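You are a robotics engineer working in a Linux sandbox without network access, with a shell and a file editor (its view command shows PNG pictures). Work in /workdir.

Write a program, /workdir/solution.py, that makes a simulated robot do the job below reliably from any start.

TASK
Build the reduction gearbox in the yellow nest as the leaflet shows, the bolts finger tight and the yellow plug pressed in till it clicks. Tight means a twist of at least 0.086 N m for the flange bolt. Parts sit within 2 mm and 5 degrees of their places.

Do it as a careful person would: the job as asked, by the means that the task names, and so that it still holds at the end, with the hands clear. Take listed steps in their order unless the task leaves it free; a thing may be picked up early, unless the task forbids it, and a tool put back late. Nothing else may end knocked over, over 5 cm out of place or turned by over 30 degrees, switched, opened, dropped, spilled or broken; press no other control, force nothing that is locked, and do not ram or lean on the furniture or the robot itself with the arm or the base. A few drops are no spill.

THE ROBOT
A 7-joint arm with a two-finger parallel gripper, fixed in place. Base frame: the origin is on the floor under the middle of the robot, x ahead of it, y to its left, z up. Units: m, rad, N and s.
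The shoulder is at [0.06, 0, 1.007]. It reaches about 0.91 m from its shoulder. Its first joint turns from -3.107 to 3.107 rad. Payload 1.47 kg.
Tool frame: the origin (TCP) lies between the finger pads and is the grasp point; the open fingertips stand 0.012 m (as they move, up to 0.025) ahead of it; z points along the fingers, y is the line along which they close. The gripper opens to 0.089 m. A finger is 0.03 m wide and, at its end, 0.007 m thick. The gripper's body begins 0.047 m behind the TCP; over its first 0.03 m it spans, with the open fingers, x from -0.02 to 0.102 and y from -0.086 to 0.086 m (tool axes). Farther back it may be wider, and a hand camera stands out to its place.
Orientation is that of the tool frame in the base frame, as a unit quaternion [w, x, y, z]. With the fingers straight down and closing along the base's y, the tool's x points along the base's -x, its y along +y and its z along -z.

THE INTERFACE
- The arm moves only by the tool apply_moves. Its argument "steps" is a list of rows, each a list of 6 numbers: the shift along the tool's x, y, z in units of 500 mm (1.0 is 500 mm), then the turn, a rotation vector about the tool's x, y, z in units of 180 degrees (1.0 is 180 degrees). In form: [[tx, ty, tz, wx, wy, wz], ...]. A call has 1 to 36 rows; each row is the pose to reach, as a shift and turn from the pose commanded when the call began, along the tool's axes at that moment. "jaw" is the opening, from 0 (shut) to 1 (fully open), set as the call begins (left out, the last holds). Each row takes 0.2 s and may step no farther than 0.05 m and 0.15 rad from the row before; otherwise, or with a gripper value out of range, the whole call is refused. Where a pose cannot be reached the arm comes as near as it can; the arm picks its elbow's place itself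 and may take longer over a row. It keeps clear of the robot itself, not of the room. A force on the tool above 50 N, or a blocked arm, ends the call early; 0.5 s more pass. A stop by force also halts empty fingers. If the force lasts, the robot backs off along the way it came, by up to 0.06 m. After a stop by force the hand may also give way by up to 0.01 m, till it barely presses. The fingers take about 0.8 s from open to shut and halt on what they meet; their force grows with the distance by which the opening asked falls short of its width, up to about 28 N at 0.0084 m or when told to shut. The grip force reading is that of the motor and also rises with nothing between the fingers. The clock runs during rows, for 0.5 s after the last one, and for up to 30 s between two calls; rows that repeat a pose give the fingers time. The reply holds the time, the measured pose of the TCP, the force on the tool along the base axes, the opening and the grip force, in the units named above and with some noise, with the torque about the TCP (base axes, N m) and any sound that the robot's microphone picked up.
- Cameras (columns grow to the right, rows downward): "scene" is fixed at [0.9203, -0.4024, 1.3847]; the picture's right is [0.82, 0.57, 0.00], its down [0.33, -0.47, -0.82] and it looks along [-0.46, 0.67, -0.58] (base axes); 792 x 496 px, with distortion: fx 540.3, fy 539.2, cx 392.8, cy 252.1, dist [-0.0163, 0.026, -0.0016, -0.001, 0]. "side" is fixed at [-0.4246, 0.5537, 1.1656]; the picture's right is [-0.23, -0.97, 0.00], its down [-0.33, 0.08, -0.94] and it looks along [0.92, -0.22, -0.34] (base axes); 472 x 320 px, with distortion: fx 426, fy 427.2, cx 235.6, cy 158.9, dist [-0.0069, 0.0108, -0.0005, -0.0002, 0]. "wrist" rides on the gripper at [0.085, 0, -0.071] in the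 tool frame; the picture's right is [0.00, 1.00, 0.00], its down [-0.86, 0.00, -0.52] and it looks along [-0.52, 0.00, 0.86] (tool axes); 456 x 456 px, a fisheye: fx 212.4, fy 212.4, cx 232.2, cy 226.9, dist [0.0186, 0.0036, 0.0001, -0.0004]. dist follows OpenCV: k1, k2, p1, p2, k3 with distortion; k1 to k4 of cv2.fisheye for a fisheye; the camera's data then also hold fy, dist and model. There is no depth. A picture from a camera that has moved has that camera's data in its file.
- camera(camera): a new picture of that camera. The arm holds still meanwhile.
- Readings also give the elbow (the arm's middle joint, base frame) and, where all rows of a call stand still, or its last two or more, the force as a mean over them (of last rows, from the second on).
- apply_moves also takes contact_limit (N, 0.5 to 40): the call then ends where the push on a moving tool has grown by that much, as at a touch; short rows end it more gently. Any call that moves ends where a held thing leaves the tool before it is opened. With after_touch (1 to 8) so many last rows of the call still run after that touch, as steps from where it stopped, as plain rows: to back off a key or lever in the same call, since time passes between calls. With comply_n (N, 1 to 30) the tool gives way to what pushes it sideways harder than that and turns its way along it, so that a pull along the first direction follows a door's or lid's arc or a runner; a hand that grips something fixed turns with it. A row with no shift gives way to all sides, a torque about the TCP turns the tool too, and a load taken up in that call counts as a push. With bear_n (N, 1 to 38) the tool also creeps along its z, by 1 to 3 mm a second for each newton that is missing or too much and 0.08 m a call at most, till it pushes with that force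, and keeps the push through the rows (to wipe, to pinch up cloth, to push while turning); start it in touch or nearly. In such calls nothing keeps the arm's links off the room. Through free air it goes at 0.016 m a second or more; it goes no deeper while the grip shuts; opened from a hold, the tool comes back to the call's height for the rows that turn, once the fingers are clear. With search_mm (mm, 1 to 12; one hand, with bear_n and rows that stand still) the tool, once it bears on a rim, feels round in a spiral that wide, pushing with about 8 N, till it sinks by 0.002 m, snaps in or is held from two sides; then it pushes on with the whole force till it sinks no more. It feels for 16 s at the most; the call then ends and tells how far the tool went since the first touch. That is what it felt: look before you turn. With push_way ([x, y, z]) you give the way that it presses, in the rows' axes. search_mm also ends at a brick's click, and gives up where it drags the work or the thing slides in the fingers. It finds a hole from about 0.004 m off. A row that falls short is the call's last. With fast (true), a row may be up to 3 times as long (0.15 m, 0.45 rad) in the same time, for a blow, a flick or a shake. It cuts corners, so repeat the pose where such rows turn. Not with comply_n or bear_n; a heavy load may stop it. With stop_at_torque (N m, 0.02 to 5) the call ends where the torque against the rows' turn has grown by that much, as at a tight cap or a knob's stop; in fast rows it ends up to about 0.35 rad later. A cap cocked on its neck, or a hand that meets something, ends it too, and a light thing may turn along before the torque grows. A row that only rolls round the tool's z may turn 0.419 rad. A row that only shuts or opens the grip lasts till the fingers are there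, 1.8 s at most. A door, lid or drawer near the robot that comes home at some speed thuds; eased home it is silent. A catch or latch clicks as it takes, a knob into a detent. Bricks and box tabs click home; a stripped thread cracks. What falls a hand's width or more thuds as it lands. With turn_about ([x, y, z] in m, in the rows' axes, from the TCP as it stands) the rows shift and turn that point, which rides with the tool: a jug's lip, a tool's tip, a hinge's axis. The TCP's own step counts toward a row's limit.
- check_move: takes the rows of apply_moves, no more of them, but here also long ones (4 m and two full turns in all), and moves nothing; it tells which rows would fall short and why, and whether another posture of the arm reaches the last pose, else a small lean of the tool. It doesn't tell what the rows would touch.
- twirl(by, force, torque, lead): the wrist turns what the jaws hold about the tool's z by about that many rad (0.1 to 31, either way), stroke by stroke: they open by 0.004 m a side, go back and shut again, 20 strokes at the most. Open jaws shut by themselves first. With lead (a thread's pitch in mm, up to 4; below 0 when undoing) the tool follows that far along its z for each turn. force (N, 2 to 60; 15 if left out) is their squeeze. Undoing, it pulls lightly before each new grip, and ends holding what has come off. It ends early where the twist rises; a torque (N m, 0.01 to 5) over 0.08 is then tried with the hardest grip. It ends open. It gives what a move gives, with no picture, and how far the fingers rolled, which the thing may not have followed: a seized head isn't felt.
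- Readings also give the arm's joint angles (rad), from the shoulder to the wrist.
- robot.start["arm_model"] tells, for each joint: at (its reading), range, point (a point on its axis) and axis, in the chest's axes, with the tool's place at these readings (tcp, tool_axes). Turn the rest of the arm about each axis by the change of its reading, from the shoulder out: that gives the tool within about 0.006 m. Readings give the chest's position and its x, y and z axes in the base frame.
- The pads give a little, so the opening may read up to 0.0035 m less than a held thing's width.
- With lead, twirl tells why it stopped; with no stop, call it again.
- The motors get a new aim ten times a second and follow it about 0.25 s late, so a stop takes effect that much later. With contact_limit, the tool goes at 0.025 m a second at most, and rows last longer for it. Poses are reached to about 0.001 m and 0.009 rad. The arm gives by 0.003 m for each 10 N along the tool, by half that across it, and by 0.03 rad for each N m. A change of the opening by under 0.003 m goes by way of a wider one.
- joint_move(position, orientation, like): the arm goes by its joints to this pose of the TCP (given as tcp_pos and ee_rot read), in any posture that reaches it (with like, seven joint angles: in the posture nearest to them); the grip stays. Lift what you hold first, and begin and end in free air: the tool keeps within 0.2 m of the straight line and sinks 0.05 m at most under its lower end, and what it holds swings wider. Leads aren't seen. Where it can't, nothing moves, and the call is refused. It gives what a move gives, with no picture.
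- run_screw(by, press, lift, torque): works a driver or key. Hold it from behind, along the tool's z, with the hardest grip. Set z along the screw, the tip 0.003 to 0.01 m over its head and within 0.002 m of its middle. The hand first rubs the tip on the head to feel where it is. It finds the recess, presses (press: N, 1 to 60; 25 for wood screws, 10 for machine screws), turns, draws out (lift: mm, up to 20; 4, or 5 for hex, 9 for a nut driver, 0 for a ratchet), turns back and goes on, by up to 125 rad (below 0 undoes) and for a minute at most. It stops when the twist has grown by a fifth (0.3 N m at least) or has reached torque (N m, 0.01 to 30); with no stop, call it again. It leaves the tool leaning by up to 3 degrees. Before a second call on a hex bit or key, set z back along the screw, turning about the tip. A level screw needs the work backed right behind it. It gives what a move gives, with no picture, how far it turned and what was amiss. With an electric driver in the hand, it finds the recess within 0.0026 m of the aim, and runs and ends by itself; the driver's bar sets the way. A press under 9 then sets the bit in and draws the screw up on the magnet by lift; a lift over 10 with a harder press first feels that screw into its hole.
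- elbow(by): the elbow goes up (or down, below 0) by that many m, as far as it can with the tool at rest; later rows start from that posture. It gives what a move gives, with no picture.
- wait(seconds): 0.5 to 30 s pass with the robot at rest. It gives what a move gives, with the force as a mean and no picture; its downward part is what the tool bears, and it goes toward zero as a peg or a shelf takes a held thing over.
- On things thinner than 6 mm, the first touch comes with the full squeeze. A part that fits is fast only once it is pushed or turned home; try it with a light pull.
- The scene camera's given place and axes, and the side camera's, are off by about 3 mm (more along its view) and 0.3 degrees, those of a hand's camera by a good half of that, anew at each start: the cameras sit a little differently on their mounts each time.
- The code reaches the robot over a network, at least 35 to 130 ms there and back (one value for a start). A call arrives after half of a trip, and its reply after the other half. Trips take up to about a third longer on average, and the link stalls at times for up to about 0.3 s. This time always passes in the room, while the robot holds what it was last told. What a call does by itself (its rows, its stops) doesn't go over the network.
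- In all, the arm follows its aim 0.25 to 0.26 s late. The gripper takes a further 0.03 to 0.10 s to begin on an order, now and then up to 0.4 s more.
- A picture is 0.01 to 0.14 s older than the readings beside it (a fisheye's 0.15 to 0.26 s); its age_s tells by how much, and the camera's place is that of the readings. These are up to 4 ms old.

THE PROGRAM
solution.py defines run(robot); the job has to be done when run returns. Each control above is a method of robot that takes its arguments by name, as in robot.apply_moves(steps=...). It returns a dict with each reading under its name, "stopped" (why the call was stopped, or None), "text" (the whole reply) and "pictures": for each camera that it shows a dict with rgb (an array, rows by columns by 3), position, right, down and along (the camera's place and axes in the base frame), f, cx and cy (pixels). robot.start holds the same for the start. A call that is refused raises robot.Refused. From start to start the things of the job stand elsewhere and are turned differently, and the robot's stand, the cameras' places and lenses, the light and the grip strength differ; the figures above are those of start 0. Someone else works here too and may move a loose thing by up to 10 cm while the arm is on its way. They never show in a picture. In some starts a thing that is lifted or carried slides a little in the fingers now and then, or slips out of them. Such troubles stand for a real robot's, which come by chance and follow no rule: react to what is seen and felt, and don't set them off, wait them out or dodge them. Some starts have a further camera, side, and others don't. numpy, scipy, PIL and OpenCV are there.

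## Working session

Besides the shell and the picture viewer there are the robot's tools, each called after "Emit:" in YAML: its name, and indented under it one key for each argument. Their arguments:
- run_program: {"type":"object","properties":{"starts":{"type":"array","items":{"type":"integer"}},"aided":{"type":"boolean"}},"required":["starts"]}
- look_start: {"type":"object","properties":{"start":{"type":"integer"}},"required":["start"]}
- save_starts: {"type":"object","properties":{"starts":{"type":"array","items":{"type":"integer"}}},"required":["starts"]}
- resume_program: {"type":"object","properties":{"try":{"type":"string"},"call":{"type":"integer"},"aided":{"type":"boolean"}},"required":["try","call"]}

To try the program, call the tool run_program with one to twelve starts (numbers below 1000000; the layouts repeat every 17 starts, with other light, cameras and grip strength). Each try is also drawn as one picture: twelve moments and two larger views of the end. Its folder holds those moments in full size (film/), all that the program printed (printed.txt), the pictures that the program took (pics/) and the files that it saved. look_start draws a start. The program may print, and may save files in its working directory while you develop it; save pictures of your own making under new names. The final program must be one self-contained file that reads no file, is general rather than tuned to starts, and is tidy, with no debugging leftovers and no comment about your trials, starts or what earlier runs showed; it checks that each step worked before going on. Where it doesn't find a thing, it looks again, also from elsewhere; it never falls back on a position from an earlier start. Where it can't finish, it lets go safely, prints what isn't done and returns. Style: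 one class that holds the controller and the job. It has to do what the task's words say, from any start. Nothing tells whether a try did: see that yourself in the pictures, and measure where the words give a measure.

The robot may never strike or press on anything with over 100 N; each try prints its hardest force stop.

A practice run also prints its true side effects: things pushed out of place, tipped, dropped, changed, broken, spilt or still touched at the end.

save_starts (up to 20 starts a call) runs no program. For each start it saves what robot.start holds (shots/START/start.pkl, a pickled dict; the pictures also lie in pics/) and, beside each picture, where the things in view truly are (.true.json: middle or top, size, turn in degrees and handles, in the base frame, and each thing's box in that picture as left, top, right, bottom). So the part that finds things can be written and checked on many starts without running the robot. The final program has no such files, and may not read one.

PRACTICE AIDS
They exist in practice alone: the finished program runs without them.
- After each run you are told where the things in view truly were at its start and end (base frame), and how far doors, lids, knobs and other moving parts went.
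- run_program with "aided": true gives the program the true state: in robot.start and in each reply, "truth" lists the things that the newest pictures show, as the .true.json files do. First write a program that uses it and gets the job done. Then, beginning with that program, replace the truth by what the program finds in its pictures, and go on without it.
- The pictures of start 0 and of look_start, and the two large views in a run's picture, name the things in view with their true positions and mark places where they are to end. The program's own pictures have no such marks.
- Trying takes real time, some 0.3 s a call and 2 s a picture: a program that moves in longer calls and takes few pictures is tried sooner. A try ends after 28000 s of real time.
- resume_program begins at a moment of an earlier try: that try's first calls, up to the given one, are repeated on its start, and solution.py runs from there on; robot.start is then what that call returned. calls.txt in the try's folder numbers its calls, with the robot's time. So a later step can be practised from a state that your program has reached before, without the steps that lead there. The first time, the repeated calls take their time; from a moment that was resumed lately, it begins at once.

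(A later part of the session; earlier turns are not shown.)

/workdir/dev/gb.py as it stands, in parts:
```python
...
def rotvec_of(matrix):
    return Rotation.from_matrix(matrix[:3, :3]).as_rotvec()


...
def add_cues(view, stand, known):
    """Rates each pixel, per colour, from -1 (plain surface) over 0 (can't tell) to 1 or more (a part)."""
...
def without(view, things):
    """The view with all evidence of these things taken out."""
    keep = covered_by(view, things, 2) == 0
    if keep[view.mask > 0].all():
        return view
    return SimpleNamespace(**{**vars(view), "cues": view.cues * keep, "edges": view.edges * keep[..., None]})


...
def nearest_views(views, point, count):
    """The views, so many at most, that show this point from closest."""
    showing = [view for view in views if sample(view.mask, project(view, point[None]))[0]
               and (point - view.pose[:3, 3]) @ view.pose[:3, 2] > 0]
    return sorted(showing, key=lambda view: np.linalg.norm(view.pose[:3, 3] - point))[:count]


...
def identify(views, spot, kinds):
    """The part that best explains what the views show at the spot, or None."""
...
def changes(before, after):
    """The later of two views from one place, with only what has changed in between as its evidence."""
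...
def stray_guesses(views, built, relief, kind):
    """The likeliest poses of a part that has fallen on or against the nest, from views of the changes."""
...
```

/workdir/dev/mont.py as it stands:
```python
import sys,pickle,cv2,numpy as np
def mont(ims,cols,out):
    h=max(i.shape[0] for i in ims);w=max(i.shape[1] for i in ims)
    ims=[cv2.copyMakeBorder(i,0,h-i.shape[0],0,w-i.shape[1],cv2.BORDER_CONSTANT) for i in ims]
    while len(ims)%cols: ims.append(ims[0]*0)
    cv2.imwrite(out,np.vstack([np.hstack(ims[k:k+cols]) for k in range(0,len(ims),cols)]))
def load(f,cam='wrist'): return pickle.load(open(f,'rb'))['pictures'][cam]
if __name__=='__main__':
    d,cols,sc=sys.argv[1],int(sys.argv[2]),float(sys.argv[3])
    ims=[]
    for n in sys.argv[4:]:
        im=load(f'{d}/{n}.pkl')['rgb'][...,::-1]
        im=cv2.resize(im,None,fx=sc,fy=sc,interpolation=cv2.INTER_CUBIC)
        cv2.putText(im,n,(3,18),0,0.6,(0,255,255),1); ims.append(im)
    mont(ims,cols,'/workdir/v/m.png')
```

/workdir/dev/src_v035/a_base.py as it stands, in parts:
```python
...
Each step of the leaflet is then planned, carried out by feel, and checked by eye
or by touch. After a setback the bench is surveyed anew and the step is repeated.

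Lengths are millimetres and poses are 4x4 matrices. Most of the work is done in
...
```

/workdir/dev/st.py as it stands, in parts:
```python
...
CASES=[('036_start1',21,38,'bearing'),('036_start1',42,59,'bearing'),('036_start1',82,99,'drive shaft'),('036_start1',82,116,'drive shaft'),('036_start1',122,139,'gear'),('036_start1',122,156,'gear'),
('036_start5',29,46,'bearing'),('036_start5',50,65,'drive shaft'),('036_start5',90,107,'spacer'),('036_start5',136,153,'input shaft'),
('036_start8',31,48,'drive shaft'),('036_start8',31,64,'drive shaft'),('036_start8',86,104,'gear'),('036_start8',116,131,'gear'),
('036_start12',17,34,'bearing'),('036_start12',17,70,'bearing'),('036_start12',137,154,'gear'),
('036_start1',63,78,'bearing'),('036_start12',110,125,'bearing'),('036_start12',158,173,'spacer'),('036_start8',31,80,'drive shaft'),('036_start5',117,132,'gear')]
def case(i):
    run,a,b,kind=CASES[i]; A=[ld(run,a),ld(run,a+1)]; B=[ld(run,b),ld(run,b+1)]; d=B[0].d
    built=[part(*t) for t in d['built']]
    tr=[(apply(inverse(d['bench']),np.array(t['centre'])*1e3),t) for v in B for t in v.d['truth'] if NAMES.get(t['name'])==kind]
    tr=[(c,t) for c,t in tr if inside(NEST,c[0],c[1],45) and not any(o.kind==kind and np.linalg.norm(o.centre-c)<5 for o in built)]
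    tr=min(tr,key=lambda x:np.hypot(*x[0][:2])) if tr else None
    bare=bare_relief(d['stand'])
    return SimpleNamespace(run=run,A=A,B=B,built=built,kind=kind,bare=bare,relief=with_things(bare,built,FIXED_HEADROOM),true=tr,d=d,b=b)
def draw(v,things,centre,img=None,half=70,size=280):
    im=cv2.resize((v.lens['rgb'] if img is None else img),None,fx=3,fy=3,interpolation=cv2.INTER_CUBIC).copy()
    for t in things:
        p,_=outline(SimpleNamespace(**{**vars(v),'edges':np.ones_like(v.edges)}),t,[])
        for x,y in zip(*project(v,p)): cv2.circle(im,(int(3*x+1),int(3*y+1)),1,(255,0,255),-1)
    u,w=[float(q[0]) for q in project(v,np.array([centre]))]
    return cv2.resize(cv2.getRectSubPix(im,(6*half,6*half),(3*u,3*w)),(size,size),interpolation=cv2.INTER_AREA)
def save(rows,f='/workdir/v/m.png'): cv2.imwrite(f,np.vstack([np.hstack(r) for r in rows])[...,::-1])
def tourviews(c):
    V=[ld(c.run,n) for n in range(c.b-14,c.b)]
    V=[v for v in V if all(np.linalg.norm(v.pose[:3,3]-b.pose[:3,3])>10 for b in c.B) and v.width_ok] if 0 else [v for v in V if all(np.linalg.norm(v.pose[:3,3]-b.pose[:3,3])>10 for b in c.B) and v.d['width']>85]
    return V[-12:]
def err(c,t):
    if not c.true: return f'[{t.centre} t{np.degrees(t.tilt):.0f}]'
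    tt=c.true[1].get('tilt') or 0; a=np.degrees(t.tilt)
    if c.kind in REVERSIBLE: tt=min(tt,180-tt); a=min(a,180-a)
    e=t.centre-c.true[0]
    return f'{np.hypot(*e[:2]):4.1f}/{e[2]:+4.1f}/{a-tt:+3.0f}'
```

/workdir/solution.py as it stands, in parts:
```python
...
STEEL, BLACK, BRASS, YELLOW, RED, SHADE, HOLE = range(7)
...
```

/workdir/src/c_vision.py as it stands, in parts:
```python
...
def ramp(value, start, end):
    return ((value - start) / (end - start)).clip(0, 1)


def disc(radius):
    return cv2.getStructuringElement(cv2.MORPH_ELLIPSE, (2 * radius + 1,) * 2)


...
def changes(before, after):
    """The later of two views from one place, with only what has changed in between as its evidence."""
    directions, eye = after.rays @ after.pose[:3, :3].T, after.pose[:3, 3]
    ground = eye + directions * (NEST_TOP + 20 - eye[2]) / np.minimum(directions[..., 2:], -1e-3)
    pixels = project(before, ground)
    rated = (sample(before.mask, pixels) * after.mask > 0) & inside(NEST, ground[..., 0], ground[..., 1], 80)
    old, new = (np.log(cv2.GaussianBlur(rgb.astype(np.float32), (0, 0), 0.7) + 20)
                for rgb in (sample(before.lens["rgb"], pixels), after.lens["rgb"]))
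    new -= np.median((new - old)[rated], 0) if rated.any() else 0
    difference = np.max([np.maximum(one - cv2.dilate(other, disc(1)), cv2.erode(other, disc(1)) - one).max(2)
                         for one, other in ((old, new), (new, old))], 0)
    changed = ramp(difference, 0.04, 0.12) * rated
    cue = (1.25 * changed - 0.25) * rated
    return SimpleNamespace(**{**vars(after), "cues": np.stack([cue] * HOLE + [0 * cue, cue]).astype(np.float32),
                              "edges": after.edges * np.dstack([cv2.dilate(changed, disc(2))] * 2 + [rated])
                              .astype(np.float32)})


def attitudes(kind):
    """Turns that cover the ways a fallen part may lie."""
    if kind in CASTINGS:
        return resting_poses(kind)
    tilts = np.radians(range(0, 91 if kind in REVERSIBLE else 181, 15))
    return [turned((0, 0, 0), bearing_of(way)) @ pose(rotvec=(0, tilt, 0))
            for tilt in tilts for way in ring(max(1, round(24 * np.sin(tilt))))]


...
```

Emit:
run_program:
  starts: [3,10,14,16]
  aided: true

```text
start 3: the program ran to its end; ended at 999 s after 554 calls; force stops 0; side effects: none; picture: runs/037_start3/film.png
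truly, at the start (base frame, m): lower reducer case middle [0.159, 0.568, 0.743], turned -49.0 degrees; reducer cover middle [0.27, 0.719, 0.757], turned -48.0 degrees; sealed ball bearing middle [0.368, 0.368, 0.736], turned 138.0 degrees; sealed ball bearing middle [0.68, 0.389, 0.736], turned 133.0 degrees; sealed ball bearing middle [0.225, 0.461, 0.736], turned -95.0 degrees; sealed ball bearing middle [0.405, 0.299, 0.736], turned -30.0 degrees; sealed ball bearing middle [0.491, 0.226, 0.736], turned -114.0 degrees; sealed ball bearing middle [0.569, 0.199, 0.736], turned -9.0 degrees; splined input shaft middle [0.267, 0.603, 0.774], turned -172.0 degrees; short layshaft middle [0.73, 0.308, 0.759], turned 23.0 degrees; plain drive shaft middle [0.646, 0.297, 0.784], turned -45.0 degrees; reducer gear middle [0.13, 0.767, 0.736], turned -59.0 degrees; reducer gear middle [0.028, 0.665, 0.736], turned -141.0 degrees; brass spacer tube middle [0.305, 0.417, 0.739], turned 52.0 degrees; black dowel middle [0.468, 0.593, 0.741], turned -123.0 degrees; black dowel middle [0.456, 0.497, 0.753], turned 80.0 degrees
truly, at the end (base frame, m): lower reducer case middle [0.41, 0.509, 0.755], turned -45.0 degrees; reducer cover middle [0.27, 0.719, 0.757], turned -48.0 degrees; sealed ball bearing middle [0.383, 0.534, 0.762], turned -138.0 degrees; sealed ball bearing middle [0.68, 0.389, 0.736], turned 133.0 degrees; sealed ball bearing middle [0.41, 0.508, 0.762], turned -29.0 degrees; sealed ball bearing middle [0.436, 0.481, 0.762], turned 65.0 degrees; sealed ball bearing middle [0.478, 0.447, 0.748], turned -77.0 degrees; sealed ball bearing middle [0.569, 0.199, 0.736], turned -9.0 degrees; splined input shaft middle [0.383, 0.534, 0.8], turned -136.0 degrees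; short layshaft middle [0.409, 0.508, 0.785], turned -43.0 degrees; plain drive shaft middle [0.436, 0.481, 0.8], turned -21.0 degrees; reducer gear middle [0.41, 0.507, 0.793], turned -24.0 degrees; reducer gear middle [0.436, 0.481, 0.777], turned 174.0 degrees; brass spacer tube middle [0.437, 0.481, 0.792], turned 42.0 degrees; black dowel middle [0.468, 0.593, 0.741], turned -123.0 degrees; black dowel middle [0.472, 0.288, 0.741], turned 115.0 degrees
Setback: the bearing was let go.
Setback: an upper bearing is not to be seen, or lies where it can't be taken.
Setback: an upper bearing is not to be seen, or lies where it can't be taken.
Setback: an upper bearing is not to be seen, or lies where it can't be taken.
Giving up, because an upper bearing is not to be seen, or lies where it can't be taken. Not done: fit an upper bearing, fit an upper bearing, fit an upper bearing, fit a dowel, fit a dowel, fit the cover, fit a bolt, fit a bolt, fit a bolt, tighten a bolt, tighten a bolt, tighten a bolt, fit the plug.

start 10: the program ran to its end; ended at 1906 s after 1050 calls; force stops 0; side effects: none; picture: runs/037_start10/film.png
truly, at the start (base frame, m): lower reducer case middle [0.189, 0.512, 0.743], turned 47.0 degrees; reducer cover middle [0.244, 0.343, 0.757], turned -35.0 degrees; sealed ball bearing middle [0.399, 0.211, 0.736], turned -148.0 degrees; sealed ball bearing middle [0.349, 0.238, 0.736], turned 158.0 degrees; sealed ball bearing middle [0.691, 0.329, 0.736], turned -6.0 degrees; sealed ball bearing middle [0.521, 0.372, 0.736], turned -154.0 degrees; sealed ball bearing middle [0.685, 0.209, 0.736], turned 114.0 degrees; sealed ball bearing middle [0.587, 0.061, 0.736], turned 142.0 degrees; splined input shaft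 middle [0.525, 0.163, 0.774], turned -117.0 degrees; short layshaft middle [0.417, 0.183, 0.742], turned -46.0 degrees; plain drive shaft middle [0.611, 0.191, 0.784], turned -45.0 degrees; reducer gear middle [0.233, 0.65, 0.736], turned -159.0 degrees; reducer gear middle [0.092, 0.588, 0.736], turned 139.0 degrees; brass spacer tube middle [0.066, 0.466, 0.739], turned -144.0 degrees; black dowel middle [0.423, 0.256, 0.736], turned 34.0 degrees; black dowel middle [0.619, 0.092, 0.741], turned -125.0 degrees
truly, at the end (base frame, m): lower reducer case middle [0.375, 0.403, 0.755], turned -45.0 degrees; reducer cover middle [0.244, 0.343, 0.757], turned -35.0 degrees; sealed ball bearing middle [0.401, 0.375, 0.807], turned -6.0 degrees; sealed ball bearing middle [0.374, 0.401, 0.807], turned -157.0 degrees; sealed ball bearing middle [0.348, 0.427, 0.808], turned -137.0 degrees; sealed ball bearing middle [0.401, 0.375, 0.762], turned -21.0 degrees; sealed ball bearing middle [0.348, 0.428, 0.762], turned -130.0 degrees; sealed ball bearing middle [0.374, 0.401, 0.762], turned -88.0 degrees; splined input shaft middle [0.348, 0.427, 0.8], turned -32.0 degrees; short layshaft middle [0.374, 0.401, 0.785], turned -151.0 degrees; plain drive shaft middle [0.401, 0.375, 0.8], turned -15.0 degrees; reducer gear middle [0.401, 0.375, 0.777], turned 176.0 degrees; reducer gear middle [0.374, 0.401, 0.793], turned 168.0 degrees; brass spacer tube middle [0.401, 0.375, 0.792], turned 176.0 degrees; black dowel middle [0.415, 0.417, 0.767], turned -147.0 degrees; black dowel middle [0.318, 0.411, 0.753], turned 169.0 degrees
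Setback: the layshaft could not be gripped.
Setback: the bearing slipped out of the fingers.
Setback: the dowel was let go.
Setback: the dowel slipped out of the fingers.
Setback: a dowel is not to be seen, or lies where it can't be taken.
Setback: a dowel does not sit right.
Setback: a dowel is not to be seen, or lies where it can't be taken.
Setback: a dowel is not to be seen, or lies where it can't be taken.
Giving up, because a dowel is not to be seen, or lies where it can't be taken. Not done: fit a dowel, fit the cover, fit a bolt, fit a bolt, fit a bolt, tighten a bolt, tighten a bolt, tighten a bolt, fit the plug.

start 14: the program ran to its end; ended at 2018 s after 1145 calls; force stops 0; side effects: none; picture: runs/037_start14/film.png
truly, at the start (base frame, m): lower reducer case middle [0.082, 0.472, 0.743], turned -63.0 degrees; reducer cover middle [0.198, 0.6, 0.757], turned -40.0 degrees; sealed ball bearing middle [0.27, 0.487, 0.736], turned 71.0 degrees; sealed ball bearing middle [0.448, 0.378, 0.736], turned 23.0 degrees; sealed ball bearing middle [0.68, 0.217, 0.736], turned 110.0 degrees; sealed ball bearing middle [0.211, 0.258, 0.736], turned -151.0 degrees; sealed ball bearing middle [0.528, 0.326, 0.736], turned -30.0 degrees; sealed ball bearing middle [0.534, 0.041, 0.736], turned -21.0 degrees; splined input shaft middle [0.467, 0.104, 0.774], turned -83.0 degrees; short layshaft middle [0.436, 0.054, 0.759], turned 170.0 degrees; plain drive shaft middle [0.576, 0.155, 0.784], turned -45.0 degrees; reducer gear middle [-0.044, 0.563, 0.736], turned 83.0 degrees; reducer gear middle [0.159, 0.744, 0.736], turned -142.0 degrees; brass spacer tube middle [0.271, 0.245, 0.739], turned -1.0 degrees; black dowel middle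 [0.443, 0.161, 0.741], turned -103.0 degrees; black dowel middle [0.298, 0.35, 0.753], turned 140.0 degrees
truly, at the end (base frame, m): lower reducer case middle [0.338, 0.367, 0.755], turned -45.0 degrees; reducer cover middle [0.338, 0.367, 0.795], turned -45.0 degrees; sealed ball bearing middle [0.364, 0.338, 0.807], turned 32.0 degrees; sealed ball bearing middle [0.311, 0.391, 0.808], turned 72.0 degrees; sealed ball bearing middle [0.364, 0.338, 0.762], turned -136.0 degrees; sealed ball bearing middle [0.338, 0.365, 0.762], turned -76.0 degrees; sealed ball bearing middle [0.338, 0.365, 0.807], turned -179.0 degrees; splined input shaft middle [0.311, 0.392, 0.8], turned 6.0 degrees; short layshaft middle [0.337, 0.365, 0.785], turned -70.0 degrees; plain drive shaft middle [0.364, 0.338, 0.8], turned -10.0 degrees; reducer gear middle [0.364, 0.339, 0.777], turned 33.0 degrees; reducer gear middle [0.337, 0.365, 0.793], turned -112.0 degrees; brass spacer tube middle [0.364, 0.339, 0.792], turned -1.0 degrees; black dowel middle [0.291, 0.361, 0.767], turned -104.0 degrees; black dowel middle [0.379, 0.38, 0.767], turned 111.0 degrees; flange bolt middle [0.364, 0.296, 0.803], turned -57.0 degrees
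Setback: the dowel or a part near it is not where it was.
Setback: the bolt was let go.
Setback: the bolt was let go.
Setback: the bolt did not stay where it was put.
Setback: the bolt was let go.
Setback: the plug does not sit right.
The gearbox is built, with its bolts tight and its plug in.

start 16: the program ran to its end; ended at 1202 s after 689 calls; force stops 0; side effects: none; picture: runs/037_start16/film.png
truly, at the start (base frame, m): lower reducer case middle [0.214, 0.425, 0.743], turned 129.0 degrees; reducer cover middle [0.313, 0.525, 0.757], turned 121.0 degrees; sealed ball bearing middle [0.397, 0.223, 0.736], turned 43.0 degrees; sealed ball bearing middle [0.646, 0.258, 0.736], turned 141.0 degrees; sealed ball bearing middle [0.275, 0.283, 0.736], turned 151.0 degrees; sealed ball bearing middle [0.336, 0.242, 0.736], turned 134.0 degrees; sealed ball bearing middle [0.437, 0.178, 0.736], turned -103.0 degrees; sealed ball bearing middle [0.587, 0.285, 0.736], turned 175.0 degrees; splined input shaft middle [0.739, 0.262, 0.774], turned -111.0 degrees; short layshaft middle [0.581, 0.017, 0.759], turned 134.0 degrees; plain drive shaft middle [0.682, 0.12, 0.784], turned -45.0 degrees; reducer gear middle [0.094, 0.521, 0.736], turned -18.0 degrees; reducer gear middle [0.181, 0.594, 0.736], turned -86.0 degrees; brass spacer tube middle [0.375, 0.184, 0.739], turned -150.0 degrees; black dowel middle [0.53, 0.36, 0.741], turned -103.0 degrees; black dowel middle [0.46, 0.266, 0.753], turned 23.0 degrees
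truly, at the end (base frame, m): lower reducer case middle [0.444, 0.332, 0.755], turned -45.0 degrees; reducer cover middle [0.48, 0.435, 0.761], turned -37.0 degrees; sealed ball bearing middle [0.471, 0.303, 0.807], turned 44.0 degrees; sealed ball bearing middle [0.47, 0.303, 0.762], turned 76.0 degrees; sealed ball bearing middle [0.444, 0.33, 0.762], turned 51.0 degrees; sealed ball bearing middle [0.444, 0.33, 0.807], turned 73.0 degrees; sealed ball bearing middle [0.417, 0.356, 0.762], turned -173.0 degrees; sealed ball bearing middle [0.417, 0.357, 0.808], turned -106.0 degrees; splined input shaft middle [0.417, 0.357, 0.8], turned 93.0 degrees; short layshaft middle [0.444, 0.33, 0.785], turned 97.0 degrees; plain drive shaft middle [0.471, 0.303, 0.8], turned -21.0 degrees; reducer gear middle [0.471, 0.303, 0.777], turned -68.0 degrees; reducer gear middle [0.444, 0.329, 0.793], turned 146.0 degrees; brass spacer tube middle [0.471, 0.304, 0.792], turned -150.0 degrees; black dowel middle [0.397, 0.326, 0.767], turned -75.0 degrees; black dowel middle [0.485, 0.345, 0.767], turned -22.0 degrees
Setback: the cover was let go.
Setback: the cover is not to be seen, or lies where it can't be taken.
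Setback: the cover is not to be seen, or lies where it can't be taken.
Setback: the cover is not to be seen, or lies where it can't be taken.
Giving up, because the cover is not to be seen, or lies where it can't be taken. Not done: fit the cover, fit a bolt, fit a bolt, fit a bolt, tighten a bolt, tighten a bolt, tighten a bolt, fit the plug.
```

```bash
cd /workdir; cp dev/gb_v035.py solution.py; for s in 3 10 14 16; do echo == $s; python3 dev/drops.py 037_start$s 0 60 | cut -c1-170 | awk '!seen[$0]++' | grep -v "^ pick.*tilt0 -> .* = " | tail -22; grep -h NESTVIEWS runs/037_start$s/log.txt | grep -v "\[\]" | sed 's/ *NESTVIEWS//' | tail -9 | tr '\n' ';' | cut -c1-600; echo; done
```

```text
== 3
544 DROP an upper bearing 10 [36.6 -25.8]
623 P71 bearing[91 6 13  tilt0 c0.87 e0.30; bolt[88 81 0   tilt0 c1.15 e0.47
 !! an upper bearing is not to be seen, or lies whe
700 P85 bearing[91 6 14  tilt0 c0.89 e0.31; bolt[88 81 0   tilt0 c1.13 e0.47
777 P99 bearing[91 6 13  tilt0 c0.87 e0.33; bolt[88 81 0   tilt0 c1.10 e0.43
 [31, 32] [35, 36] ['drive shaft']; [35, 36] [39, 40] ['gear']; [39, 40] [43, 44] ['spacer']; [43, 44] [47, 48] ['layshaft']; [47, 48] [51, 52] ['gear']; [51, 52] [55, 56] ['input shaft']; [55, 56] [70, 71] ['bearing']; [55, 56] [84, 85] ['bearing']; [55, 56] [98, 99] ['bearing'];

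== 10
 feel = 1.09
 pick dowel[392 -44 0 ] tilt0 -> [18 50 64] h-90 lean0
921 DROP a dowel 13 [20.5 -2.8]
997 P115 -
 pick dowel[127 -66 6 ] tilt90 -> [361 -133 29] h164 lean0
 pick dowel[339 -126 6 ] tilt90 -> [310 -91 31] h-120 lean25
 pick dowel[299 -109 0 ] tilt0 -> [18 43 64] h-90 lean0
 !! the dowel slipped out of the fingers
1120 P132 -
 pick dowel[214 -126 6 ] tilt90 -> [-199 -36 29] h52 lean0
 pick dowel[-215 -59 6 ] tilt90 -> [-223 -113 31] h-50 lean25
 pick plug[-31 99 0 ] tilt0 -> [-168 -22 29] h-60 lean0
 !! a dowel is not to be seen, or lies where it can
1295 P154 -
 pick dowel[45 121 6 ] tilt90 -> [-230 -84 29] h54 lean0
 pick dowel[-214 -60 6 ] tilt90 -> [-230 -61 31] h-60 lean25
 pick dowel[-219 -80 0 ] tilt0 -> [-29 -35 64] h75 lean0
1362 DROP a dowel 14 [-10.9 2.6]
 feel = -3.71
 !! a dowel does not sit right
1440 P172 dowel[-45 -32 12   tilt0 c1.17 e0.65
1501 P184 dowel[-46 -32 12   tilt0 c1.12 e0.51
 [41, 42] [69, 70] ['bearing']; [41, 42] [79, 80] ['bearing', 'bolt', 'layshaft']; [79, 80] [83, 84] ['gear']; [83, 84] [87, 88] ['input shaft']; [87, 88] [91, 92] ['bearing']; [91, 92] [95, 96] ['bearing']; [95, 96] [99, 100] ['bearing']; [99, 100] [114, 115] ['dowel']; [99, 100] [139, 140] ['dowel'];

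== 14
 pick bolt[177 -143 0 ] tilt0 -> [-69 1 126] h-16 lean0
856 DROP a bolt 16 [39. -22.3]
931 P108 bolt[-69 -36 24  tilt105 c0.85 e0.37
 pick bolt[-69 -36 24] tilt105 -> [-239 1 30] h-125 lean14
 pick bolt[134 -133 0 ] tilt0 -> [67 30 126] h-91 lean0
1005 DROP a bolt 17 [6.7 -20.8]
1078 P129 bolt[77 6 7  tilt89 c0.80 e0.29
 pick bolt[77 6 7] tilt89 -> [300 110 34] h137 lean36
 pick bolt[-220 29 3] tilt86 -> [-212 -100 48] h-120 lean65
 pick bolt[263 145 3] tilt86 -> [258 77 48] h-70 lean65
 !! the bolt did not stay where it was put
1256 P153 -
 pick bolt[270 80 3] tilt86 -> [293 116 28] h137 lean4
 pick bolt[264 144 3] tilt86 -> [258 77 48] h-70 lean65
 pick bolt[249 101 0 ] tilt0 -> [67 -29 126] h-91 lean0
1322 DROP a bolt 18 [45.6 35.2]
1383 P170 bolt[113 5 0   tilt0 c0.57 e0.48
 pick plug[78 -184 0 ] tilt0 -> [0 1 118] h-30 lean0
1471 DROP the plug 19 [6.1 -10.7]
 feel = -3.41
 !! the plug does not sit right
1559 P196 plug[5 -15 92   tilt0 c1.00 e0.54
 [84, 85] [88, 89] ['dowel']; [88, 89] [92, 93] ['cover']; [92, 93] [107, 108] ['bolt']; [92, 93] [113, 114] ['bolt']; [113, 114] [128, 129] ['bolt']; [113, 114] [136, 137] ['bolt']; [136, 137] [152, 153] ['bolt']; [136, 137] [173, 174] ['bolt']; [179, 180] [195, 196] ['plug'];

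== 16
751 DROP the cover 15 [-49.7 14.6]
826 P91 -
 !! the cover is not to be seen, or lies where it c
900 P105 -
972 P119 -
 [51, 52] [55, 56] ['input shaft']; [55, 56] [59, 60] ['bearing']; [59, 60] [63, 64] ['bearing']; [63, 64] [67, 68] ['bearing']; [67, 68] [71, 72] ['dowel']; [71, 72] [75, 76] ['dowel']; [75, 76] [90, 91] ['cover']; [75, 76] [104, 105] ['cover']; [75, 76] [118, 119] ['cover'];
```

```bash
cd /workdir; cat >> dev/st.py <<'E'
CASES+=[('037_start16',75,90,'cover'),('037_start3',55,70,'bearing'),('037_start14',92,107,'bolt'),('037_start14',113,128,'bolt'),('037_start14',179,195,'plug')]
E
cat > dev/t74.py <<'E'
from st import *
c=case(22); T=tourviews(c); print(c.true)
for v in T: add_cues(v,c.d['stand'],c.built)
V=[changes(a,b) for a,b in zip(c.A,c.B)]
G=stray_guesses(V,c.built,c.relief,c.kind)
for t in G: print(err(c,t),round(t.colour,2),round(t.edges,2),np.degrees(rotvec_of(t.pose)))
ce=c.true[0]; N=nearest_views(T,ce,4)
t=identify(nearest_views([without(v,c.built) for v in T],ce,5),ce*(1,1,0)+(0,0,10),['cover']); print(t and (err(c,t),t.colour,t.edges))
save([[x for v in V for x in (draw(v,G[:1],ce,half=100),draw(v,[],ce,np.dstack([(v.cues[-1].clip(-.25,1)*200+50).astype(np.uint8)]*3),half=100))],[draw(v,[],ce,half=100) for v in N]])
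E
cd dev; python3 t74.py
```

```text
(array([-48.4,  98.9,  31. ]), {'name': 'reducer cover', 'centre': [0.48, 0.435, 0.761], 'size': [0.158, 0.096, 0.054], 'yaw': -37.0, 'tilt': 170, 'foot_top_z': [0.724, 0.798]})
 7.0/-35.9/-158 1.0 0.16 [11.6  3.2  9.8]
 9.8/-21.2/-162 0.99 0.08 [ -7.3  -1.8 -16.2]
 5.9/-30.5/-164 0.98 0.18 [-4.9  3.   8.3]
 8.2/-25.0/-170 0.98 0.08 [  0.   0. -10.]
 5.8/-36.2/-158 0.99 0.18 [ -4.5 -10.9   6.7]
(' 5.6/-4.0/-170', np.float64(0.7876738985932015), np.float64(0.1711973396036564))
```

View /workdir/v/m.png

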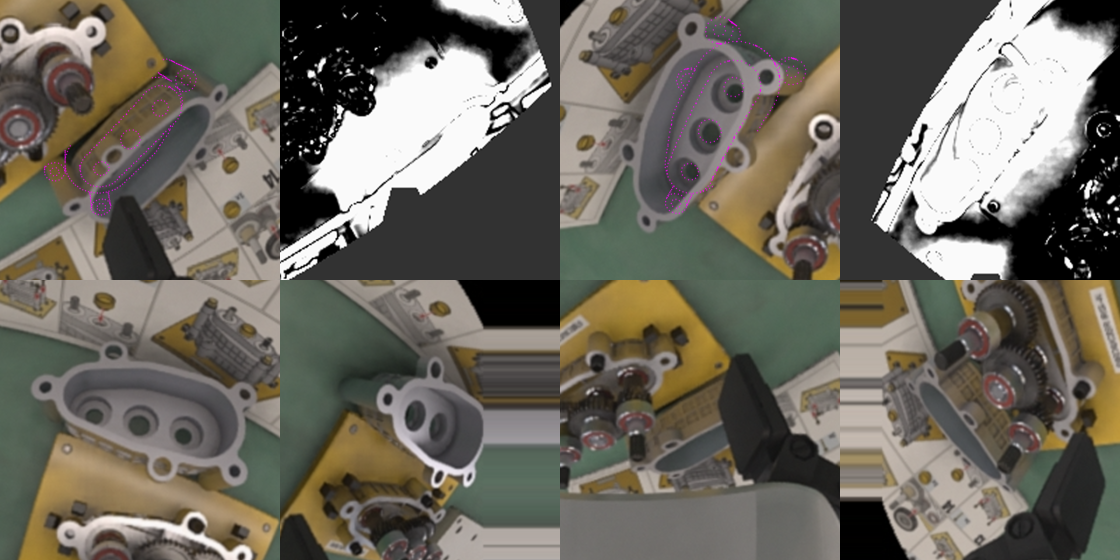

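```bash
cd /workdir; python3 - <<'E'
p='src/c_vision.py'; s=open(p).read()
old=s[s.index('    changed = ramp(difference'):s.index('def attitudes')]
s=s.replace(old,'''    changed = (ramp(difference, 0.04, 0.12) * rated).astype(np.float32)
    cue, near = 1.25 * changed - np.float32(0.25) * rated, cv2.dilate(changed, disc(2))
    return SimpleNamespace(**{**vars(after), "cues": np.stack([cue] * HOLE + [0 * cue, cue]),
                              "edges": after.edges * np.dstack([near, near, rated])})


''')
open(p,'w').write(s)
p='src/a_base.py'; s=open(p).read()
s=s.replace('''or by touch. After a setback the bench is surveyed anew and the step is repeated.
''','''or by touch. After a setback the bench is surveyed anew and the step is repeated;
a part that has fallen onto the nest is found by what has changed there.
''')
open(p,'w').write(s)
E
rm -f dev/hook.py; ./build.sh final; awk 'length>120{print FILENAME": "FNR}' solution.py; python3 -m pyflakes solution.py 2>&1 | head; python3 - <<'E'
import ast,re
s=open('/workdir/solution.py').read(); t=ast.parse(s)
names=[n.name for n in ast.walk(t) if isinstance(n,ast.FunctionDef)]+[x.id for n in t.body if isinstance(n,ast.Assign) for g in n.targets for x in ast.walk(g) if isinstance(x,ast.Name)]
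print([n for n in names if len(re.findall(r'\b'+n+r'\b',s))<2], len(s.split('\n')))
E
cd dev; OMP_NUM_THREADS=1 OPENBLAS_NUM_THREADS=1 python3 t72.py 4 13 24 26 2>&1 | tail; cd ..; diff dev/gb_v035.py solution.py | grep -v "^<" | sed -n '/def views_from/,$p' | head -90
```

```text
python3.13: No module named pyflakes
['run', '__init__'] 1923
 4 gear      0.8/+0.2/ +0 c0.88 e0.43 t0 gear True seat=True worth 19.0
13 gear      0.4/-0.0/ -0 c1.00 e0.42 t60 gear True seat=False worth 8.8
24 bolt     [[-63.9 -69.9  15.9] t105] c0.85 e0.37 t105 bolt True seat=False worth 17.7
26 plug     [[  5.6 -15.9 100. ] t0] c1.00 e0.54 t0 plug True seat=True worth 20.7
>     def views_from(self, places):
>         views = []
>         for place in places:
1530a1586,1590
>     def tour(self):
>         """Views of the whole bench, from other places than the last time."""
>         self.tours += 1
>         return self.views_from(np.add(LOOKOUTS, LOOKOUT_SHIFTS[(self.tours - 1) % len(LOOKOUT_SHIFTS)]))
> 
1566c1626,1630
---
>         """Finds the parts that are still needed. One that was handled and is not plain to see may lie on the nest."""
>         def parts_beside(known):
>             wanted = {kind: count - sum(thing.kind == kind for thing in known) for kind, count in COUNTS.items()}
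>             return detect(views, known, wanted)
> 
1569,1573c1633,1641
---
>         self.loose = parts_beside(self.built)
>         plain = [thing for thing in self.loose if thing.edges > 0.36]
>         lost = [kind for kind in self.handled if sum(thing.kind == kind for thing in plain + self.built) < COUNTS[kind]]
>         if lost:
>             changed = [without(changes(*pair), plain) for pair in zip(self.earlier, self.views_from(NEST_LOOKOUTS))]
>             found = filter(None, (find_stray(changed, views, self.built, self.site.relief, kind) for kind in lost))
>             stray = max(found, key=lambda thing: thing.score, default=None)
>             if stray:
>                 self.loose = [stray] + parts_beside(self.built + [stray])
1582,1583c1650,1655
---
>         if self.built and on_nest(thing):                     # colours tell little there
>             seen = fit([view], thing, freedom(thing, 0.8), occluders=others, colour_weight=0)
>             faint = seen.edges < 0.15
>         else:
>             seen = fit([without(view, others)], thing, freedom(thing, 2.0), occluders=others)
>             faint = seen.edges < 0.33 and (seen.colour < 0.25 or merit(seen) < 0.3)
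1586,1588c1658
---
>         if faint or max(shift, turn * extent_of(thing.kind)) > 5:
1663c1733
---
>         for thing in (thing for thing in candidates(self.loose, todo.kind) if thing.tilt > 0.3):
1741,1747c1811,1816
---
>         seat = self.case @ todo.seat
>         fallen = [thing for thing in self.loose if self.built and coincide(thing, part(todo.kind, seat))]
>         self.loose = apart_from(self.loose, *fallen)
>         move = plan_step(self.site, fallen[0], self.loose, todo, seat) if fallen else self.fetch(todo)
>         spin = inverse(self.case) @ (move.target if move else seat)
>         sure = not fallen and self.put_in(todo, move, spin)
1811a1881
>         self.earlier, self.handled = self.views_from(NEST_LOOKOUTS), set()
```

```bash
cd /workdir; cp solution.py dev/gb_v038.py; rm -rf dev/src_v038; cp -r src dev/src_v038; md5sum solution.py
```

```text
af31d0d89cf33dca9ff8fdf5a6a5fcb1  solution.py
```

Emit:
run_program:
  starts: [369,387,405,423,441,459]

```text
start 369: the program ran to its end; ended at 1652 s after 734 calls; force stops 0; side effects: none; picture: runs/038_start369/film.png
truly, at the start (base frame, m): lower reducer case middle [0.09, 0.449, 0.743], turned -54.0 degrees; reducer cover middle [0.245, 0.708, 0.757], turned 60.0 degrees; sealed ball bearing middle [0.202, 0.256, 0.736], turned 120.0 degrees; sealed ball bearing middle [0.259, 0.294, 0.736], turned -12.0 degrees; sealed ball bearing middle [0.476, -0.002, 0.736], turned 103.0 degrees; sealed ball bearing middle [0.485, 0.355, 0.736], turned -112.0 degrees; sealed ball bearing middle [0.586, 0.017, 0.736], turned 12.0 degrees; sealed ball bearing middle [0.499, 0.075, 0.736], turned 100.0 degrees; splined input shaft middle [0.166, 0.324, 0.774], turned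 119.0 degrees; short layshaft middle [0.299, 0.25, 0.742], turned 68.0 degrees; plain drive shaft middle [0.576, 0.155, 0.784], turned -45.0 degrees; reducer gear middle [-0.055, 0.526, 0.736], turned -103.0 degrees; reducer gear middle [0.157, 0.591, 0.736], turned -4.0 degrees; brass spacer tube middle [0.297, 0.219, 0.739], turned -142.0 degrees; black dowel middle [0.414, 0.447, 0.741], turned 34.0 degrees; black dowel middle [0.313, 0.119, 0.741], turned -78.0 degrees
truly, at the end (base frame, m): lower reducer case middle [0.339, 0.368, 0.755], turned -45.0 degrees; reducer cover middle [0.339, 0.369, 0.795], turned -45.0 degrees; sealed ball bearing middle [0.365, 0.34, 0.762], turned -165.0 degrees; sealed ball bearing middle [0.338, 0.367, 0.807], turned 63.0 degrees; sealed ball bearing middle [0.338, 0.366, 0.762], turned -122.0 degrees; sealed ball bearing middle [0.312, 0.393, 0.808], turned 9.0 degrees; sealed ball bearing middle [0.365, 0.34, 0.807], turned 108.0 degrees; sealed ball bearing middle [0.312, 0.393, 0.762], turned -134.0 degrees; splined input shaft middle [0.312, 0.393, 0.8], turned 155.0 degrees; short layshaft middle [0.338, 0.367, 0.785], turned 134.0 degrees; plain drive shaft middle [0.365, 0.34, 0.8], turned -11.0 degrees; reducer gear middle [0.338, 0.367, 0.793], turned -88.0 degrees; reducer gear middle [0.365, 0.34, 0.777], turned -22.0 degrees; brass spacer tube middle [0.365, 0.341, 0.792], turned -167.0 degrees; black dowel middle [0.292, 0.362, 0.767], turned 143.0 degrees; black dowel middle [0.379, 0.382, 0.767], turned -60.0 degrees
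Setback: the gear could not be gripped.
The gearbox is built, with its bolts tight and its plug in.

start 387: the program ran to its end; ended at 1544 s after 686 calls; force stops 0; side effects: none; picture: runs/038_start387/film.png
truly, at the start (base frame, m): lower reducer case middle [0.209, 0.373, 0.743], turned 91.0 degrees; reducer cover middle [0.319, 0.514, 0.757], turned -42.0 degrees; sealed ball bearing middle [0.34, 0.216, 0.736], turned 110.0 degrees; sealed ball bearing middle [0.483, 0.058, 0.736], turned -50.0 degrees; sealed ball bearing middle [0.694, 0.0, 0.736], turned -18.0 degrees; sealed ball bearing middle [0.775, 0.125, 0.736], turned -55.0 degrees; sealed ball bearing middle [0.737, 0.278, 0.736], turned -56.0 degrees; sealed ball bearing middle [0.422, 0.116, 0.736], turned 47.0 degrees; splined input shaft middle [0.507, 0.125, 0.774], turned -116.0 degrees; short layshaft middle [0.494, 0.408, 0.759], turned 80.0 degrees; plain drive shaft middle [0.682, 0.12, 0.784], turned -45.0 degrees; reducer gear middle [0.166, 0.529, 0.736], turned 41.0 degrees; reducer gear middle [0.317, 0.689, 0.736], turned 102.0 degrees; brass spacer tube middle [0.306, 0.25, 0.739], turned -149.0 degrees; black dowel middle [0.537, 0.077, 0.741], turned 179.0 degrees; black dowel middle [0.39, 0.302, 0.753], turned 81.0 degrees
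truly, at the end (base frame, m): lower reducer case middle [0.445, 0.332, 0.755], turned -46.0 degrees; reducer cover middle [0.445, 0.332, 0.795], turned -46.0 degrees; sealed ball bearing middle [0.471, 0.303, 0.807], turned 65.0 degrees; sealed ball bearing middle [0.444, 0.33, 0.762], turned -120.0 degrees; sealed ball bearing middle [0.471, 0.304, 0.762], turned -38.0 degrees; sealed ball bearing middle [0.445, 0.33, 0.807], turned 50.0 degrees; sealed ball bearing middle [0.418, 0.357, 0.808], turned 54.0 degrees; sealed ball bearing middle [0.418, 0.357, 0.762], turned 159.0 degrees; splined input shaft middle [0.418, 0.357, 0.8], turned -27.0 degrees; short layshaft middle [0.445, 0.33, 0.785], turned 39.0 degrees; plain drive shaft middle [0.471, 0.303, 0.8], turned -19.0 degrees; reducer gear middle [0.471, 0.304, 0.777], turned -5.0 degrees; reducer gear middle [0.445, 0.33, 0.793], turned 0.0 degrees; brass spacer tube middle [0.471, 0.303, 0.792], turned 138.0 degrees; black dowel middle [0.397, 0.327, 0.767], turned -149.0 degrees; black dowel middle [0.486, 0.345, 0.767], turned 76.0 degrees
The gearbox is built, with its bolts tight and its plug in.

start 405: the program ran to its end; ended at 1606 s after 727 calls; force stops 0; side effects: none; picture: runs/038_start405/film.png
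truly, at the start (base frame, m): lower reducer case middle [0.082, 0.472, 0.743], turned -63.0 degrees; reducer cover middle [0.198, 0.6, 0.757], turned -40.0 degrees; sealed ball bearing middle [0.27, 0.487, 0.736], turned 71.0 degrees; sealed ball bearing middle [0.448, 0.378, 0.736], turned 23.0 degrees; sealed ball bearing middle [0.68, 0.217, 0.736], turned 110.0 degrees; sealed ball bearing middle [0.211, 0.258, 0.736], turned -151.0 degrees; sealed ball bearing middle [0.528, 0.326, 0.736], turned -30.0 degrees; sealed ball bearing middle [0.534, 0.041, 0.736], turned -21.0 degrees; splined input shaft middle [0.467, 0.104, 0.774], turned -83.0 degrees; short layshaft middle [0.436, 0.054, 0.759], turned 170.0 degrees; plain drive shaft middle [0.576, 0.155, 0.784], turned -45.0 degrees; reducer gear middle [-0.044, 0.563, 0.736], turned 83.0 degrees; reducer gear middle [0.159, 0.744, 0.736], turned -142.0 degrees; brass spacer tube middle [0.271, 0.245, 0.739], turned -1.0 degrees; black dowel middle [0.443, 0.161, 0.741], turned -103.0 degrees; black dowel middle [0.298, 0.35, 0.753], turned 140.0 degrees
truly, at the end (base frame, m): lower reducer case middle [0.339, 0.368, 0.755], turned -45.0 degrees; reducer cover middle [0.339, 0.368, 0.795], turned -45.0 degrees; sealed ball bearing middle [0.365, 0.34, 0.807], turned 32.0 degrees; sealed ball bearing middle [0.312, 0.393, 0.808], turned 75.0 degrees; sealed ball bearing middle [0.364, 0.34, 0.762], turned -136.0 degrees; sealed ball bearing middle [0.338, 0.366, 0.762], turned -75.0 degrees; sealed ball bearing middle [0.338, 0.366, 0.807], turned -179.0 degrees; sealed ball bearing middle [0.312, 0.393, 0.762], turned 112.0 degrees; splined input shaft middle [0.312, 0.393, 0.8], turned 8.0 degrees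; short layshaft middle [0.338, 0.366, 0.785], turned -70.0 degrees; plain drive shaft middle [0.365, 0.34, 0.8], turned -9.0 degrees; reducer gear middle [0.365, 0.34, 0.777], turned 34.0 degrees; reducer gear middle [0.338, 0.367, 0.793], turned -116.0 degrees; brass spacer tube middle [0.365, 0.34, 0.792], turned -102.0 degrees; black dowel middle [0.291, 0.362, 0.767], turned -104.0 degrees; black dowel middle [0.379, 0.382, 0.767], turned 127.0 degrees
Setback: the spacer or a part near it is not where it was.
The gearbox is built, with its bolts tight and its plug in.

start 423: the program ran to its end; ended at 1691 s after 801 calls; force stops 0; side effects: none; picture: runs/038_start423/film.png
truly, at the start (base frame, m): lower reducer case middle [0.094, 0.483, 0.743], turned 137.0 degrees; reducer cover middle [0.225, 0.782, 0.757], turned -61.0 degrees; sealed ball bearing middle [0.2, 0.525, 0.736], turned -30.0 degrees; sealed ball bearing middle [0.378, 0.159, 0.736], turned 59.0 degrees; sealed ball bearing middle [0.365, 0.29, 0.736], turned 111.0 degrees; sealed ball bearing middle [0.263, 0.272, 0.736], turned -177.0 degrees; sealed ball bearing middle [0.516, 0.316, 0.736], turned -11.0 degrees; sealed ball bearing middle [0.546, 0.04, 0.736], turned -113.0 degrees; splined input shaft middle [0.583, 0.057, 0.742], turned 50.0 degrees; short layshaft middle [0.279, 0.395, 0.771], turned -126.0 degrees; plain drive shaft middle [0.54, 0.191, 0.784], turned -45.0 degrees; reducer gear middle [0.106, 0.693, 0.736], turned -165.0 degrees; reducer gear middle [-0.007, 0.667, 0.736], turned -78.0 degrees; brass spacer tube middle [0.3, 0.218, 0.739], turned 70.0 degrees; black dowel middle [0.496, 0.082, 0.741], turned 114.0 degrees; black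 dowel middle [0.337, 0.51, 0.736], turned 145.0 degrees
truly, at the end (base frame, m): lower reducer case middle [0.304, 0.404, 0.755], turned -45.0 degrees; reducer cover middle [0.304, 0.404, 0.795], turned -45.0 degrees; sealed ball bearing middle [0.277, 0.428, 0.762], turned 31.0 degrees; sealed ball bearing middle [0.303, 0.402, 0.762], turned 170.0 degrees; sealed ball bearing middle [0.277, 0.428, 0.808], turned -111.0 degrees; sealed ball bearing middle [0.303, 0.402, 0.807], turned -82.0 degrees; sealed ball bearing middle [0.329, 0.375, 0.762], turned 114.0 degrees; sealed ball bearing middle [0.33, 0.375, 0.807], turned -23.0 degrees; splined input shaft middle [0.277, 0.428, 0.8], turned 56.0 degrees; short layshaft middle [0.303, 0.402, 0.785], turned -57.0 degrees; plain drive shaft middle [0.33, 0.375, 0.8], turned -10.0 degrees; reducer gear middle [0.303, 0.402, 0.793], turned -130.0 degrees; reducer gear middle [0.33, 0.375, 0.777], turned -118.0 degrees; brass spacer tube middle [0.33, 0.376, 0.792], turned 85.0 degrees; black dowel middle [0.344, 0.417, 0.767], turned 147.0 degrees; black dowel middle [0.256, 0.398, 0.767], turned -50.0 degrees
Setback: the dowel could not be gripped.
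The gearbox is built, with its bolts tight and its plug in.

start 441: the program ran to its end; ended at 1506 s after 902 calls; force stops 0; side effects: rg bearing on the floor; picture: runs/038_start441/film.png
truly, at the start (base frame, m): lower reducer case middle [0.214, 0.425, 0.743], turned 129.0 degrees; reducer cover middle [0.313, 0.525, 0.757], turned 121.0 degrees; sealed ball bearing middle [0.397, 0.223, 0.736], turned 43.0 degrees; sealed ball bearing middle [0.646, 0.258, 0.736], turned 141.0 degrees; sealed ball bearing middle [0.275, 0.283, 0.736], turned 151.0 degrees; sealed ball bearing middle [0.336, 0.242, 0.736], turned 134.0 degrees; sealed ball bearing middle [0.437, 0.178, 0.736], turned -103.0 degrees; sealed ball bearing middle [0.587, 0.285, 0.736], turned 175.0 degrees; splined input shaft middle [0.739, 0.262, 0.774], turned -111.0 degrees; short layshaft middle [0.581, 0.017, 0.759], turned 134.0 degrees; plain drive shaft middle [0.682, 0.12, 0.784], turned -45.0 degrees; reducer gear middle [0.094, 0.521, 0.736], turned -18.0 degrees; reducer gear middle [0.181, 0.594, 0.736], turned -86.0 degrees; brass spacer tube middle [0.375, 0.184, 0.739], turned -150.0 degrees; black dowel middle [0.53, 0.36, 0.741], turned -103.0 degrees; black dowel middle [0.46, 0.266, 0.753], turned 23.0 degrees
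truly, at the end (base frame, m): lower reducer case middle [0.446, 0.332, 0.755], turned -45.0 degrees; reducer cover middle [0.313, 0.525, 0.757], turned 121.0 degrees; sealed ball bearing middle [0.472, 0.304, 0.807], turned 43.0 degrees; sealed ball bearing middle [0.445, 0.331, 0.762], turned 77.0 degrees; sealed ball bearing middle [0.418, 0.357, 0.762], turned -128.0 degrees; sealed ball bearing middle [0.471, 0.304, 0.762], turned 49.0 degrees; sealed ball bearing middle [-0.029, -0.91, 0.014], turned -112.0 degrees; sealed ball bearing middle [0.445, 0.331, 0.807], turned -76.0 degrees; splined input shaft middle [0.418, 0.358, 0.8], turned 88.0 degrees; short layshaft middle [0.445, 0.331, 0.785], turned 98.0 degrees; plain drive shaft middle [0.472, 0.304, 0.8], turned -21.0 degrees; reducer gear middle [0.472, 0.304, 0.777], turned -68.0 degrees; reducer gear middle [0.445, 0.331, 0.793], turned 153.0 degrees; brass spacer tube middle [0.472, 0.304, 0.792], turned -151.0 degrees; black dowel middle [0.53, 0.36, 0.741], turned -103.0 degrees; black dowel middle [0.486, 0.133, 0.741], turned -52.0 degrees
Setback: the bearing slipped out of the fingers.
Setback: an upper bearing is not to be seen, or lies where it can't be taken.
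Setback: an upper bearing is not to be seen, or lies where it can't be taken.
Setback: an upper bearing is not to be seen, or lies where it can't be taken.
Setback: an upper bearing is not to be seen, or lies where it can't be taken.
Setback: an upper bearing is not to be seen, or lies where it can't be taken.
Setback: an upper bearing is not to be seen, or lies where it can't be taken.
Setback: an upper bearing is not to be seen, or lies where it can't be taken.
Setback: an upper bearing is not to be seen, or lies where it can't be taken.
Setback: an upper bearing is not to be seen, or lies where it can't be taken.
Giving up, because an upper bearing is not to be seen, or lies where it can't be taken. Not done: fit an upper bearing, fit a dowel, fit a dowel, fit the cover, fit a bolt, fit a bolt, fit a bolt, tighten a bolt, tighten a bolt, tighten a bolt, fit the plug.

start 459: the program ran to its end; ended at 2079 s after 983 calls; force stops 0; side effects: none; picture: runs/038_start459/film.png
truly, at the start (base frame, m): lower reducer case middle [0.308, 0.446, 0.743], turned -51.0 degrees; reducer cover middle [0.47, 0.515, 0.757], turned -133.0 degrees; sealed ball bearing middle [0.664, 0.051, 0.736], turned -94.0 degrees; sealed ball bearing middle [0.433, 0.327, 0.736], turned -47.0 degrees; sealed ball bearing middle [0.46, 0.194, 0.736], turned 135.0 degrees; sealed ball bearing middle [0.697, 0.335, 0.736], turned -40.0 degrees; sealed ball bearing middle [0.55, 0.218, 0.736], turned -82.0 degrees; sealed ball bearing middle [0.592, 0.14, 0.736], turned -161.0 degrees; splined input shaft middle [0.529, 0.369, 0.786], turned -107.0 degrees; short layshaft middle [0.731, 0.011, 0.759], turned -51.0 degrees; plain drive shaft middle [0.788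, 0.155, 0.784], turned -45.0 degrees; reducer gear middle [0.232, 0.575, 0.736], turned 27.0 degrees; reducer gear middle [0.349, 0.687, 0.736], turned -135.0 degrees; brass spacer tube middle [0.387, 0.592, 0.739], turned 121.0 degrees; black dowel middle [0.67, 0.366, 0.741], turned -121.0 degrees; black dowel middle [0.798, 0.223, 0.741], turned -2.0 degrees
truly, at the end (base frame, m): lower reducer case middle [0.551, 0.368, 0.755], turned -45.0 degrees; reducer cover middle [0.552, 0.369, 0.795], turned -45.0 degrees; sealed ball bearing middle [0.524, 0.393, 0.762], turned -137.0 degrees; sealed ball bearing middle [0.551, 0.367, 0.807], turned -130.0 degrees; sealed ball bearing middle [0.577, 0.34, 0.807], turned 96.0 degrees; sealed ball bearing middle [0.524, 0.393, 0.808], turned 93.0 degrees; sealed ball bearing middle [0.577, 0.34, 0.762], turned -147.0 degrees; sealed ball bearing middle [0.551, 0.367, 0.762], turned 140.0 degrees; splined input shaft middle [0.524, 0.393, 0.8], turned -162.0 degrees; short layshaft middle [0.551, 0.367, 0.785], turned -96.0 degrees; plain drive shaft middle [0.577, 0.34, 0.8], turned -10.0 degrees; reducer gear middle [0.577, 0.34, 0.777], turned -17.0 degrees; reducer gear middle [0.551, 0.367, 0.793], turned 108.0 degrees; black dowel middle [0.592, 0.382, 0.767], turned -116.0 degrees; black dowel middle [0.504, 0.362, 0.767], turned -36.0 degrees; flange bolt middle [0.501, 0.416, 0.797], turned -29.0 degrees
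Setback: the gear slipped out of the fingers.
Setback: an upper bearing does not sit right.
Setback: the bearing or a part near it is not where it was.
Setback: the bearing slipped out of the fingers.
The gearbox is built, with its bolts tight and its plug in.
```

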